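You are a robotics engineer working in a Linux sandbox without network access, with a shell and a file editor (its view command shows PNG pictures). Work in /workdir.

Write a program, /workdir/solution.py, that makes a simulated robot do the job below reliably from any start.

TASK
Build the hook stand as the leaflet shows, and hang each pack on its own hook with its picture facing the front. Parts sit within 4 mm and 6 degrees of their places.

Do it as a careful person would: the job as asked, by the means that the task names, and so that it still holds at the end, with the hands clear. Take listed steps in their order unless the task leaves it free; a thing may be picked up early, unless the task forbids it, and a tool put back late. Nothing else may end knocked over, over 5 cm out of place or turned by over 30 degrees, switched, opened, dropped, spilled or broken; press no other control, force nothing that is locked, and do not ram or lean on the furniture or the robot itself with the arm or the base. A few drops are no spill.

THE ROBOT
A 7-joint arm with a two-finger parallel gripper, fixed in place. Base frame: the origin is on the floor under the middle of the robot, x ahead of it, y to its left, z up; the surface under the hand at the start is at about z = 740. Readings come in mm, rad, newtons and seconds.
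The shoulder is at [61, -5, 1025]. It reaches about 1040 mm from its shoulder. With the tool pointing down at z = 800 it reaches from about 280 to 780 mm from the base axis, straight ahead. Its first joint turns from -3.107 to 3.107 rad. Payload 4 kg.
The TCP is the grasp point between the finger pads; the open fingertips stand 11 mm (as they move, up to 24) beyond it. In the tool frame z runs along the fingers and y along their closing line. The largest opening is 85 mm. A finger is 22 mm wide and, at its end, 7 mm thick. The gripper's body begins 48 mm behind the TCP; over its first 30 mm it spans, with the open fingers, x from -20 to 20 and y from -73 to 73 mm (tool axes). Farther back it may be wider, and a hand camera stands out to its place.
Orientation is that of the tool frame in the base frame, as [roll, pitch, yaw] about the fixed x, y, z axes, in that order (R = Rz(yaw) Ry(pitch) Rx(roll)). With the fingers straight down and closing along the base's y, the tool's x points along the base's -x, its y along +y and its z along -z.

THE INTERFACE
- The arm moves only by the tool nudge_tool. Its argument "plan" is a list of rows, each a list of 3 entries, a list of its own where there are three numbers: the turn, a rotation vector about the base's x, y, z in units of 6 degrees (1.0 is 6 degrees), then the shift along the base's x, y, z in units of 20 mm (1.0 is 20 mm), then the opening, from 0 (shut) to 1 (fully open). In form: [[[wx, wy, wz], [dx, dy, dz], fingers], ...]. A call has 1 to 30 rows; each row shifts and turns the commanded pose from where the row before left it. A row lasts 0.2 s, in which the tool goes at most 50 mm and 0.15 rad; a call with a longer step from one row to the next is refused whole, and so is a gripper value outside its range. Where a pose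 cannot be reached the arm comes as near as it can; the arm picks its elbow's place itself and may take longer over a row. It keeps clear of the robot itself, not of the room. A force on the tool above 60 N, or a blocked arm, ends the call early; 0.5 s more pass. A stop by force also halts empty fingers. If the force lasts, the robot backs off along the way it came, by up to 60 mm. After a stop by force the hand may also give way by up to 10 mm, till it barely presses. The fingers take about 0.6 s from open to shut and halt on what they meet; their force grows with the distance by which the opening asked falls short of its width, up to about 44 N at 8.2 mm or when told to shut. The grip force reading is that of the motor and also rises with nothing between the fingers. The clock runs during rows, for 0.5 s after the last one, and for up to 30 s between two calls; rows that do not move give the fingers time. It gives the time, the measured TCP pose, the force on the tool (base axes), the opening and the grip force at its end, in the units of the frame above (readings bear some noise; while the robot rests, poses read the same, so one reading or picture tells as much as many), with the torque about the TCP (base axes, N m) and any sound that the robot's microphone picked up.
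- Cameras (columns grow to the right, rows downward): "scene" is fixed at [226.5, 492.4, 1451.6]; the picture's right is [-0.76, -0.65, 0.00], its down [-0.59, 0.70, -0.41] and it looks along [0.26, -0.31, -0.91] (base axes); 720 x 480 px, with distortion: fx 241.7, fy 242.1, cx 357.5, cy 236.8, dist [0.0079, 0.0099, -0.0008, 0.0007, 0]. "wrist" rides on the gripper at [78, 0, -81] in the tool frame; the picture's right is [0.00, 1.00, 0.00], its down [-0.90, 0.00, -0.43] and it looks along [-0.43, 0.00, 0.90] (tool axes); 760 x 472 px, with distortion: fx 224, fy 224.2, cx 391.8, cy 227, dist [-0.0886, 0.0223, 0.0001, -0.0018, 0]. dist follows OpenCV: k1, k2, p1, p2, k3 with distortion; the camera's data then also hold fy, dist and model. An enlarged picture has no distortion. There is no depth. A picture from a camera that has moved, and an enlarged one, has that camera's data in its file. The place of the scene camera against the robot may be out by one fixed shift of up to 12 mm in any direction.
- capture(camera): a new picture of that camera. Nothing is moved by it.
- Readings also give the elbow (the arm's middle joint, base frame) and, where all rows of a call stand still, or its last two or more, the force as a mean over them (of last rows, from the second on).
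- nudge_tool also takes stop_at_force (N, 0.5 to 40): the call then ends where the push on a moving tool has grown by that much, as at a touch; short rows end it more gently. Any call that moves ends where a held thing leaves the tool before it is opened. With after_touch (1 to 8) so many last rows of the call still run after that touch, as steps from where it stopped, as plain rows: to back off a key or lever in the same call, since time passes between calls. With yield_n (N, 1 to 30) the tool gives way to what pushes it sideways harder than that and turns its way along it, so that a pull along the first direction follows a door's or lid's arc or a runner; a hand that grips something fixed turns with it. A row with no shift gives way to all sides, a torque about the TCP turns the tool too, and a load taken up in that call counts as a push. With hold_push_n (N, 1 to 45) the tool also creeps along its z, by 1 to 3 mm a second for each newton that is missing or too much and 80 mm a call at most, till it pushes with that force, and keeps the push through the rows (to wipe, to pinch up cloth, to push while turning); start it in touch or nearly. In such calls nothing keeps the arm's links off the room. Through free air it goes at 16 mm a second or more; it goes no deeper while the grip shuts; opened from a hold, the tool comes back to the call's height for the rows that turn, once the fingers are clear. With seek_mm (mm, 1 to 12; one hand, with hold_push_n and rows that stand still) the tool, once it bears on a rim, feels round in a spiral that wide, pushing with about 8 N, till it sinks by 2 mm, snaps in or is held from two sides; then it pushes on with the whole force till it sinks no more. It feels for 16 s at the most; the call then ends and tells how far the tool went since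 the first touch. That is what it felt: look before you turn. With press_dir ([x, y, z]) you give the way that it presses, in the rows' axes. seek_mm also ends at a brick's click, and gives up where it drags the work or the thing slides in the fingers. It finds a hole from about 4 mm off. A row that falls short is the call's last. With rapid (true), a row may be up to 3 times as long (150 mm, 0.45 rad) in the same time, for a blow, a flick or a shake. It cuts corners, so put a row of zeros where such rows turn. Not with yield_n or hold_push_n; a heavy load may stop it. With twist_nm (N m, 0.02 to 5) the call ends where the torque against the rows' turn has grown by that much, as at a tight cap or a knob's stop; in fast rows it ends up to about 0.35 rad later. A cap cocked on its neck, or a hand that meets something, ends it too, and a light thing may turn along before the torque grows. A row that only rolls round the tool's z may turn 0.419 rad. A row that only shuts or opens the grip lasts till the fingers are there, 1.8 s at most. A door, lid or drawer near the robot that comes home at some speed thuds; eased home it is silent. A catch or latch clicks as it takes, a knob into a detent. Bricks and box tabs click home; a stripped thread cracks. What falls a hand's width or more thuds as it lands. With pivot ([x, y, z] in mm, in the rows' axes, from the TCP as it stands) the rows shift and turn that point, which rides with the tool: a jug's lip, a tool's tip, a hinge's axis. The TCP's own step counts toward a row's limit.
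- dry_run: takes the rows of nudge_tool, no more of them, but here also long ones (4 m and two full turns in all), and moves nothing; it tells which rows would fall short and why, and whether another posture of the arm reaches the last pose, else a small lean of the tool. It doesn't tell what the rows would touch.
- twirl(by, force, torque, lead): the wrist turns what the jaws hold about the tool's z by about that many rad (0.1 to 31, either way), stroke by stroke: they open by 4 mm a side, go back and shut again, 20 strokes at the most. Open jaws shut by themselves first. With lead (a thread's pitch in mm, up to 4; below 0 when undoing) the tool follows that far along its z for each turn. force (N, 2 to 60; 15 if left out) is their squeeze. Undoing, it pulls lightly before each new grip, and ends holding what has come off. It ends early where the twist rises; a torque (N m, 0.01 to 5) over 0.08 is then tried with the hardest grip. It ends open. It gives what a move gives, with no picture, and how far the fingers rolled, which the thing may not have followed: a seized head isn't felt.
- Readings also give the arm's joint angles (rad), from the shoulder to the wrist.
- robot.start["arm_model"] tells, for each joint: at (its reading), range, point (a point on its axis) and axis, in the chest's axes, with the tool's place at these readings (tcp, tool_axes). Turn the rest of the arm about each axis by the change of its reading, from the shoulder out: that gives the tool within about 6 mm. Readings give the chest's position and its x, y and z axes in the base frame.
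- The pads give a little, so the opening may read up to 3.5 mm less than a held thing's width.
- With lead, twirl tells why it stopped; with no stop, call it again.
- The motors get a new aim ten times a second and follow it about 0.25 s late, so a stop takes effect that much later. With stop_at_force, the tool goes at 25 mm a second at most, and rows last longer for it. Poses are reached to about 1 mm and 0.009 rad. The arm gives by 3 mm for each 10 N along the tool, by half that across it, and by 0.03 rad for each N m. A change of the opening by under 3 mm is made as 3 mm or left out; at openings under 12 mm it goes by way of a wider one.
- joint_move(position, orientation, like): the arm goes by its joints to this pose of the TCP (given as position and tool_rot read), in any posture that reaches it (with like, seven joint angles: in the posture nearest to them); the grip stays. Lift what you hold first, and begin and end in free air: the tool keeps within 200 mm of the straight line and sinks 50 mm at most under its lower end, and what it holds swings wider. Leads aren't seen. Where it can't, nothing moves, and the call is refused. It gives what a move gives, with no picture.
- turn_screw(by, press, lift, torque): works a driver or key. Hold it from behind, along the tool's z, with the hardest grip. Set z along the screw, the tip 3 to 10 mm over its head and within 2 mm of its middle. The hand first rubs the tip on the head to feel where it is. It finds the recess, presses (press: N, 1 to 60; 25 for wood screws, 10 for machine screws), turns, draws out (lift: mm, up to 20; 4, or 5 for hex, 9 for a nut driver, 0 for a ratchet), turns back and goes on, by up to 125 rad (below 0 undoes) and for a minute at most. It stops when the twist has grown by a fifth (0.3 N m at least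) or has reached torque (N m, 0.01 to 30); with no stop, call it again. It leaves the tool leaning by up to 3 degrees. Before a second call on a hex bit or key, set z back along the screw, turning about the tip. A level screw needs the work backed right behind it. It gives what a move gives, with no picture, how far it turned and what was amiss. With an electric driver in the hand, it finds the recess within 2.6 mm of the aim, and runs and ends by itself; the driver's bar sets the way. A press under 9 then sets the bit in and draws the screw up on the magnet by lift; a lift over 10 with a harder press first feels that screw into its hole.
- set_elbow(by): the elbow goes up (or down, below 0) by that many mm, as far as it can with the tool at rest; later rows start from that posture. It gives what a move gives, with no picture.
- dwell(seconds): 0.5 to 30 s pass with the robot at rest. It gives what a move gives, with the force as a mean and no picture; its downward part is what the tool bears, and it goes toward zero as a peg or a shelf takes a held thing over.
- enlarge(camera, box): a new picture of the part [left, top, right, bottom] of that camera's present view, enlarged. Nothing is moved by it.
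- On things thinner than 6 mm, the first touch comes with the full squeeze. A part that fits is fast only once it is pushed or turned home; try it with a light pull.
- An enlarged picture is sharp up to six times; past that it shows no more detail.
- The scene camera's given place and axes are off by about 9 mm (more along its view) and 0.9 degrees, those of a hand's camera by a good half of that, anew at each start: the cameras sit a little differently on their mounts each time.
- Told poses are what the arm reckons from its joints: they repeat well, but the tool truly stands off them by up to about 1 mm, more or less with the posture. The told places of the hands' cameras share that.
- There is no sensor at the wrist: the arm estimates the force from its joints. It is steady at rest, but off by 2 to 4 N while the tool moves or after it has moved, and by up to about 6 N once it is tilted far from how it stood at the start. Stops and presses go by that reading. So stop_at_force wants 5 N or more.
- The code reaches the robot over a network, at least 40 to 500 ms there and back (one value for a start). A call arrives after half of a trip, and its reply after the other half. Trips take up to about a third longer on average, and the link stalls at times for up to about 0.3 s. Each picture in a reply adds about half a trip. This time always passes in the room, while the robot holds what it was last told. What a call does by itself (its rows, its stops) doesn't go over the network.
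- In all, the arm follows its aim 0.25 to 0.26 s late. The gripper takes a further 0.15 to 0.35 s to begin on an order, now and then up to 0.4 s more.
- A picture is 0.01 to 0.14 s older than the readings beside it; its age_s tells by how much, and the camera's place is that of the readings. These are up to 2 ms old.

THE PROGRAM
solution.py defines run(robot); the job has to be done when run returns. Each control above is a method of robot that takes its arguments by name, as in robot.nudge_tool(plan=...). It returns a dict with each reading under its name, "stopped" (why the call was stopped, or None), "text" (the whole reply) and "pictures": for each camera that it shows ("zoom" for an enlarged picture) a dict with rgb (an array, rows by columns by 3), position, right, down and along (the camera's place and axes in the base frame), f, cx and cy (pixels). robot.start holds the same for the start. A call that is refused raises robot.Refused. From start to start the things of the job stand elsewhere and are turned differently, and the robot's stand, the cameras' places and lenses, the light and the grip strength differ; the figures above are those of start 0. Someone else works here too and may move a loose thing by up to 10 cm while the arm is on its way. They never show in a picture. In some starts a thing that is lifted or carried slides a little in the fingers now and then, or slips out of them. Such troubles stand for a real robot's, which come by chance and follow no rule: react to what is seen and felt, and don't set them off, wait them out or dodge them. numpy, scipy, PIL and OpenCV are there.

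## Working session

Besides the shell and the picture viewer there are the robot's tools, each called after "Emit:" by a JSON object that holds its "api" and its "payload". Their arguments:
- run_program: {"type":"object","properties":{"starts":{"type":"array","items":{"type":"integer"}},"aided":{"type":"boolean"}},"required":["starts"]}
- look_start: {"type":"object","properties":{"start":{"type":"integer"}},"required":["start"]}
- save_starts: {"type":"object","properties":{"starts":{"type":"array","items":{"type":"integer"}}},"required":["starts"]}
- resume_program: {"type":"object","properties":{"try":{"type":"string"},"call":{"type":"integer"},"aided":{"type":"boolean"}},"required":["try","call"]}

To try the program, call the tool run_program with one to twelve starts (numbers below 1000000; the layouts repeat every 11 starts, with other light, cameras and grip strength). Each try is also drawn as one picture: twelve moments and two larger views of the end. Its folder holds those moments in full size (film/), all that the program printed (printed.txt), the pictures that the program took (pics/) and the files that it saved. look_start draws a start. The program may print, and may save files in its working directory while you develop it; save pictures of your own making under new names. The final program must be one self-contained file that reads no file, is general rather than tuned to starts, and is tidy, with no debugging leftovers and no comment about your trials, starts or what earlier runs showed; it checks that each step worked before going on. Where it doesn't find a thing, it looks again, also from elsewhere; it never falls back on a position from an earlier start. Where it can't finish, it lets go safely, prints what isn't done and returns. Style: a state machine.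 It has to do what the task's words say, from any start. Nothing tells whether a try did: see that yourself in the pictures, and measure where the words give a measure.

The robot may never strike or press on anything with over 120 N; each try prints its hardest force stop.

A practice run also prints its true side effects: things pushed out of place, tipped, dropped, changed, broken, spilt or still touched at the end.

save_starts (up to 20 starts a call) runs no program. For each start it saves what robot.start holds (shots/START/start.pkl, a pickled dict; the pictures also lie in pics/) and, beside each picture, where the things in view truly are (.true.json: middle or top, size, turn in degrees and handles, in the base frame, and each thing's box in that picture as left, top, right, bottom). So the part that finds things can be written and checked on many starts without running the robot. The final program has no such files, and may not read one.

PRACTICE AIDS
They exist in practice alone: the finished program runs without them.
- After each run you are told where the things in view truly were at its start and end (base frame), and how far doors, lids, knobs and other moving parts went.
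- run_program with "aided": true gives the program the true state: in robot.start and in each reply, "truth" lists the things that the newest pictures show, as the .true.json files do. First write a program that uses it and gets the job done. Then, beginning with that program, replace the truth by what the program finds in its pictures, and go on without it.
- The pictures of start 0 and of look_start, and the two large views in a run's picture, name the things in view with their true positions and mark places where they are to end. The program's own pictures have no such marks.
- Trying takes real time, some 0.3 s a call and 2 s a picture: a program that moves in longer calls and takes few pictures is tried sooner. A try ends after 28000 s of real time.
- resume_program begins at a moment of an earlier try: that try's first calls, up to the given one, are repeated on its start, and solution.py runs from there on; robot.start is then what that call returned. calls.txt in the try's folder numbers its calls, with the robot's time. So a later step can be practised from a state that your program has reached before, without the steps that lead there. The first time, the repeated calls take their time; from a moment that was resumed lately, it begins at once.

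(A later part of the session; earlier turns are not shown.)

View /workdir/runs/045_start114/film.png

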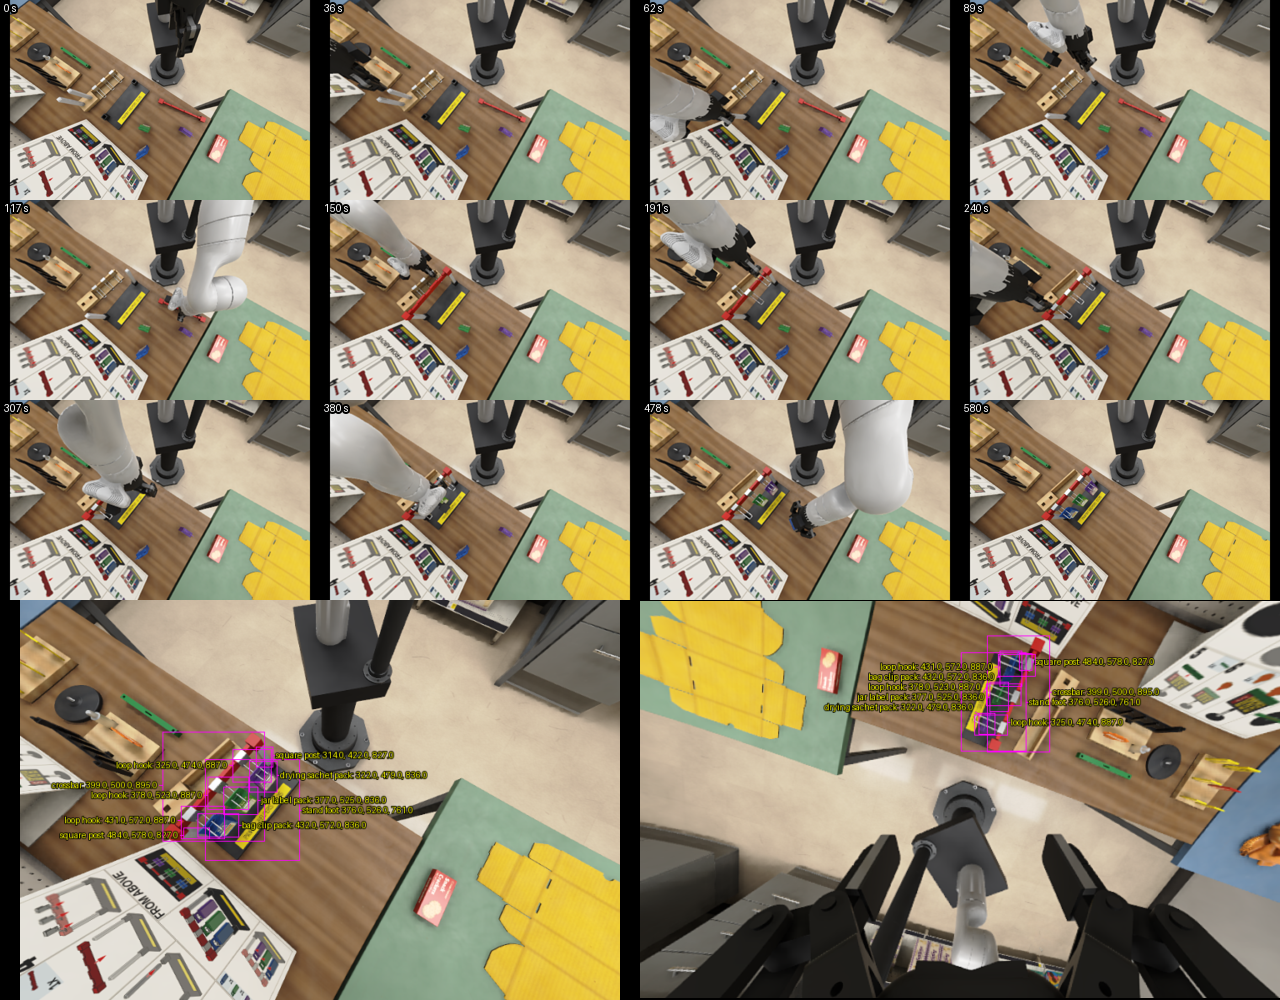

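View /workdir/runs/045_start119/film.png

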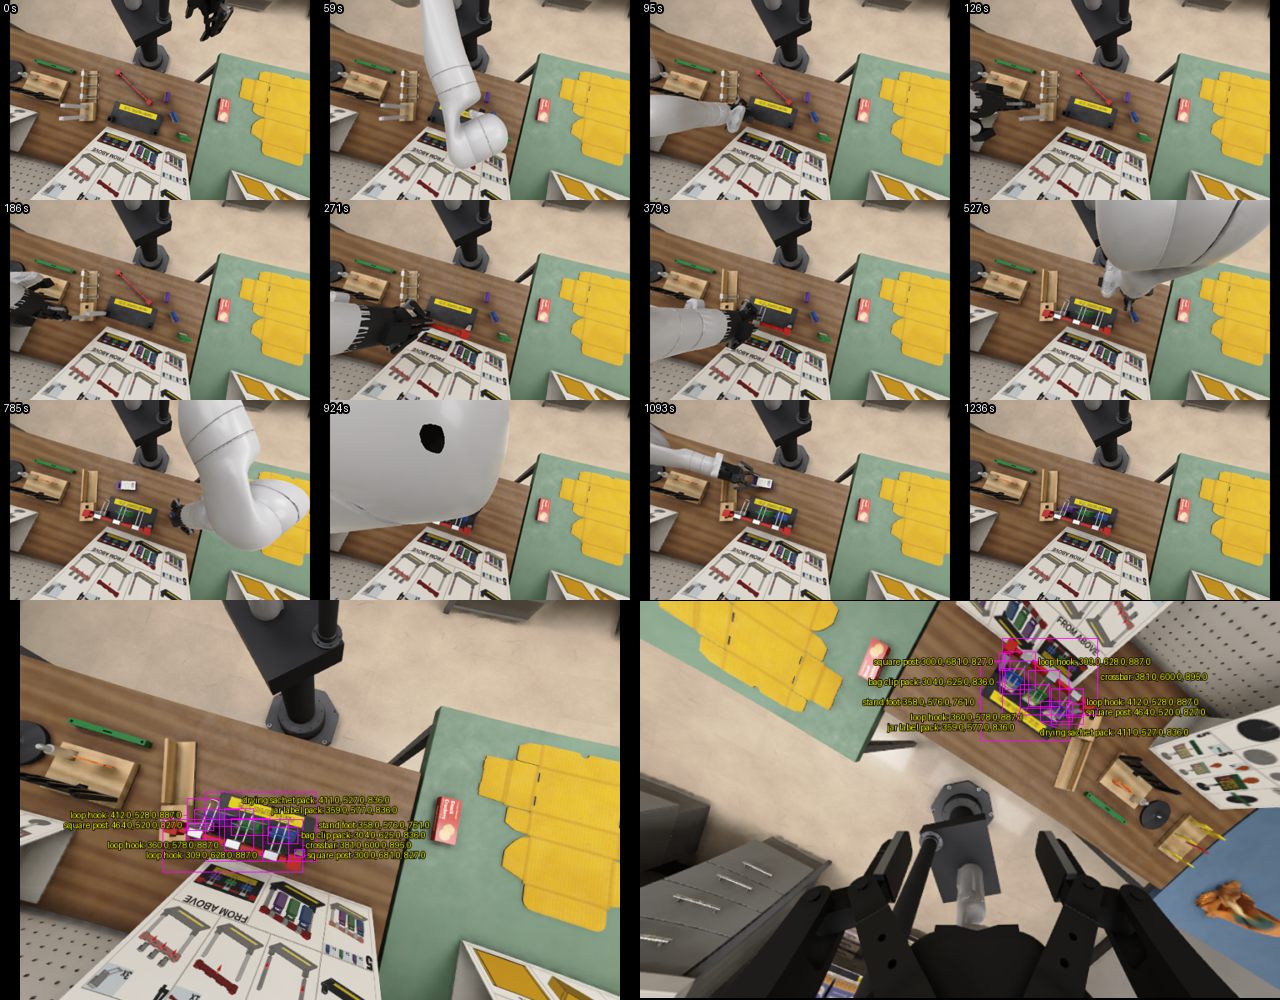

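```bash
cd /workdir && for s in 112 114 118 119; do echo == $s; cat runs/045_start$s/printed.txt; grep -n -i -E "thud|left the tool|stopped" runs/045_start$s/calls.txt | cut -c1-160 | head -12; done; head -5 runs/045_start114/calls.txt; ls runs/045_start114/pics | wc -l; ls runs/045_start114/pics | grep png | tail -45 | tr '\n' ' '; cat dev/pics.py; ls start0 start0/pics
```

```text
== 112
CARRY: the post 2 has left the fingers
GRIP: the hook 1 has left the fingers
The stand is complete.
== 114
VERIFY: the green pack is not as it was put
The stand is complete.
== 118
CARRY: the post 2 has left the fingers
GRIP: the hook 3 has left the fingers
CARRY: the hook 3 has left the fingers
The stand is complete.
== 119
CARRY: the purple pack has left the fingers
CARRY: the purple pack has left the fingers
GRIP: the purple pack has left the fingers
The stand is complete.
1 1.6 s nudge_tool
2 8.2 s nudge_tool
3 8.3 s enlarge
4 10.9 s nudge_tool
5 11.0 s enlarge
228
196_zoom.png 197_zoom.png 199_zoom.png 200_zoom.png 202_zoom.png 205_zoom.png 207_zoom.png 209_zoom.png 211_zoom.png 214_zoom.png 216_zoom.png 218_zoom.png 222_zoom.png 226_zoom.png 228_zoom.png 229_zoom.png 232_zoom.png 236_zoom.png 239_zoom.png 241_zoom.png 243_zoom.png 248_zoom.png 251_zoom.png 253_zoom.png 254_zoom.png 258_zoom.png 261_zoom.png 264_zoom.png 268_zoom.png 270_zoom.png 274_zoom.png 281_zoom.png 286_zoom.png 289_zoom.png 292_zoom.png 298_zoom.png 301_zoom.png 303_zoom.png 304_zoom.png 308_zoom.png 311_zoom.png 313_zoom.png 323_zoom.png 326_zoom.png 329_zoom.png import sys,glob,json,cv2,numpy as np
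run,a,b=sys.argv[1],int(sys.argv[2]),int(sys.argv[3]); cols=int(sys.argv[4]) if len(sys.argv)>4 else 6
L=[l.split() for l in open(f'/workdir/runs/{run}/calls.txt')]; E=[(int(l[0]),l[1]) for l in L if 'enlarge' in l]
F=sorted(glob.glob(f'/workdir/runs/{run}/pics/*_zoom.png')); ims=[]; w=1980//cols; h=w*473//760
for (n,t),f in zip(E,F):
    if a<=n<=b:
        im=cv2.resize(cv2.imread(f),(w,h),interpolation=cv2.INTER_AREA); cv2.rectangle(im,(0,0),(110,18),(0,0,0),-1); cv2.putText(im,f'{n} {t}',(2,14),0,0.5,(0,255,255),1); ims.append(im)
while len(ims)%cols: ims.append(ims[0]*0)
cv2.imwrite('/workdir/v/a.jpg',np.vstack([np.hstack(ims[i:i+cols]) for i in range(0,len(ims),cols)]),[1,88]); print(len(E),len(F),len(ims))
start0:
pics

start0/pics:
000_scene.json
000_scene.png
000_wrist.json
000_wrist.png
```

```bash
cd /workdir && python3 dev/pics.py 045_start114 150 225 6
```

```text
112 112 36
```

View /workdir/v/a.jpg

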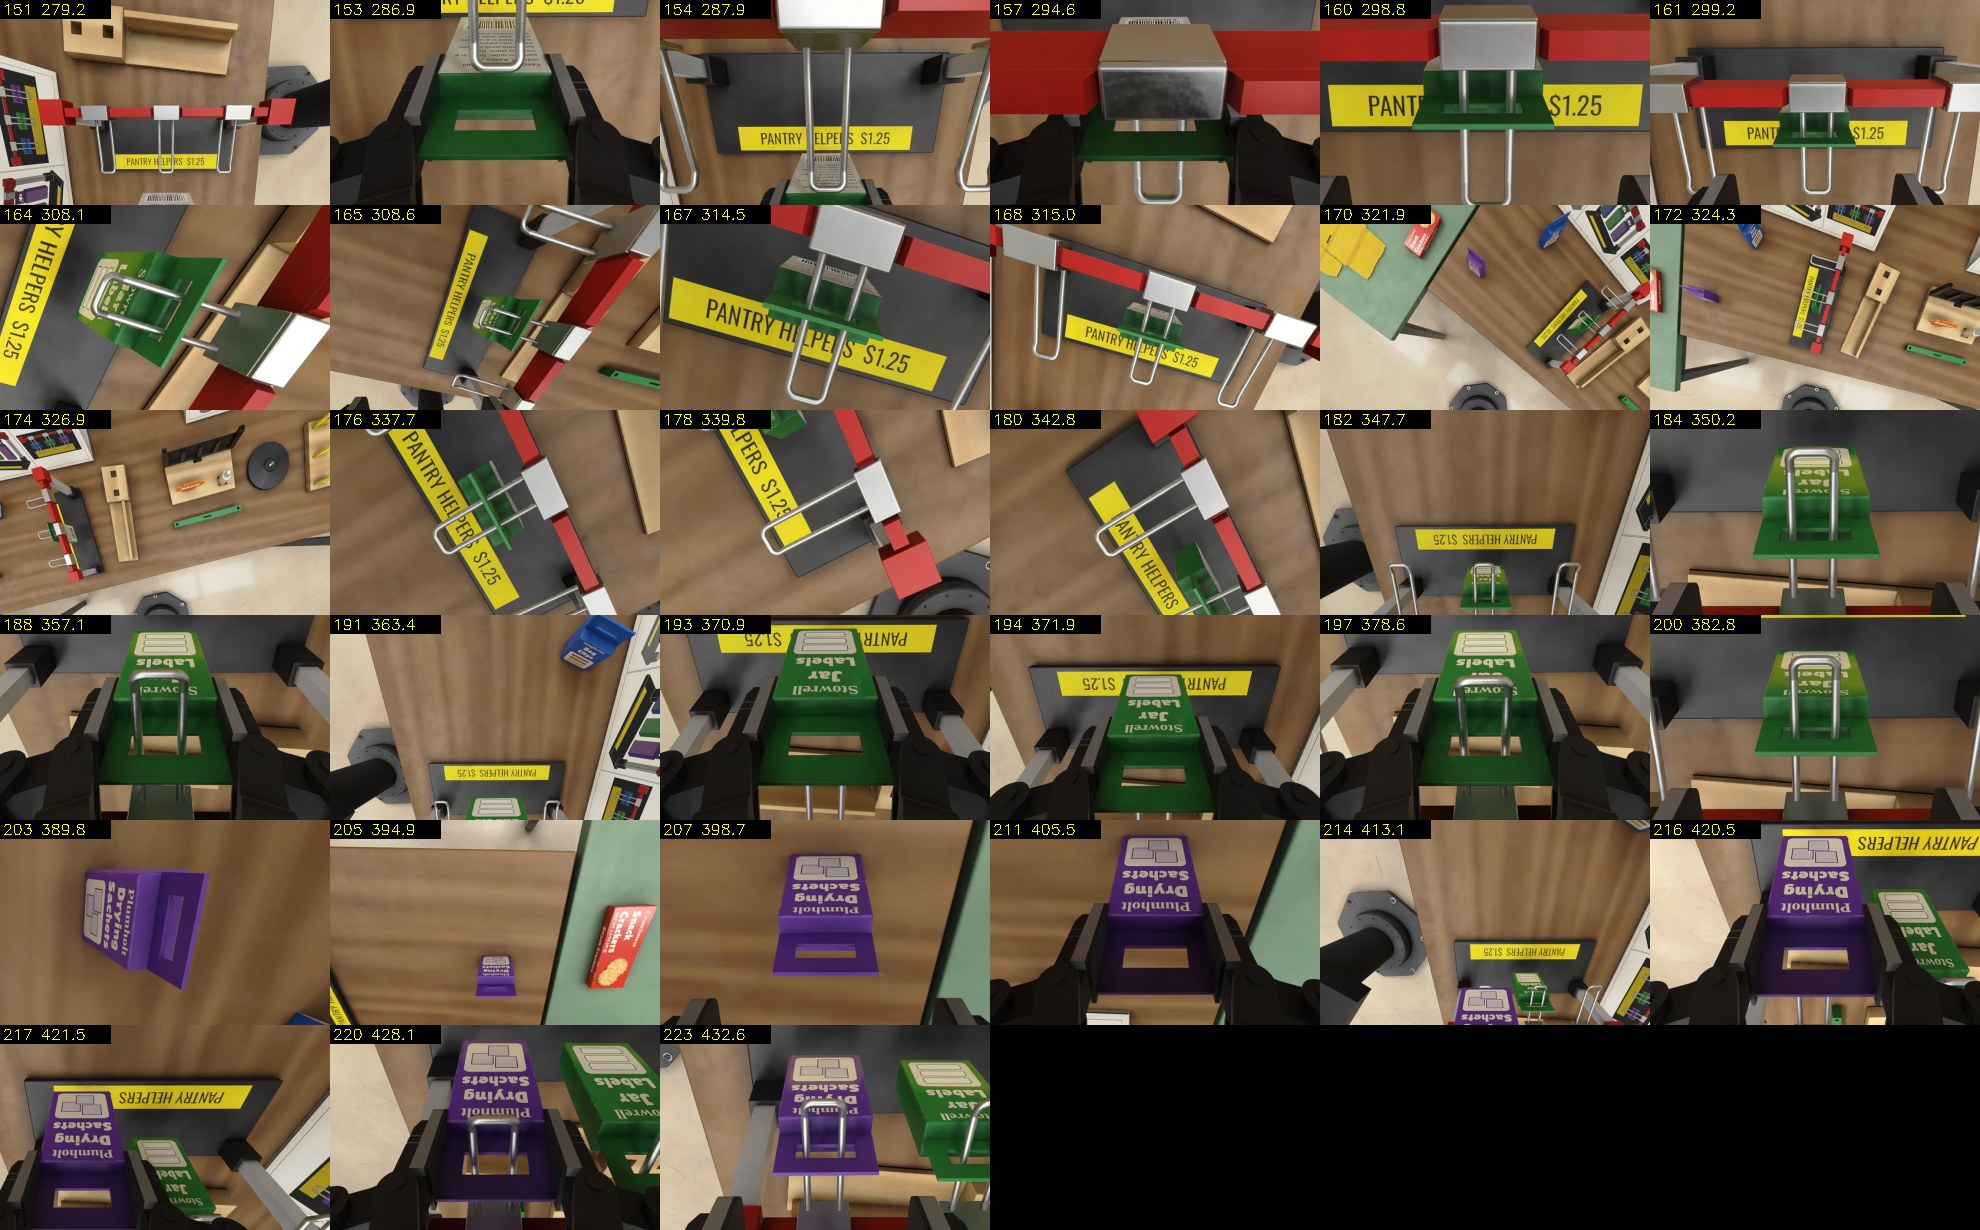

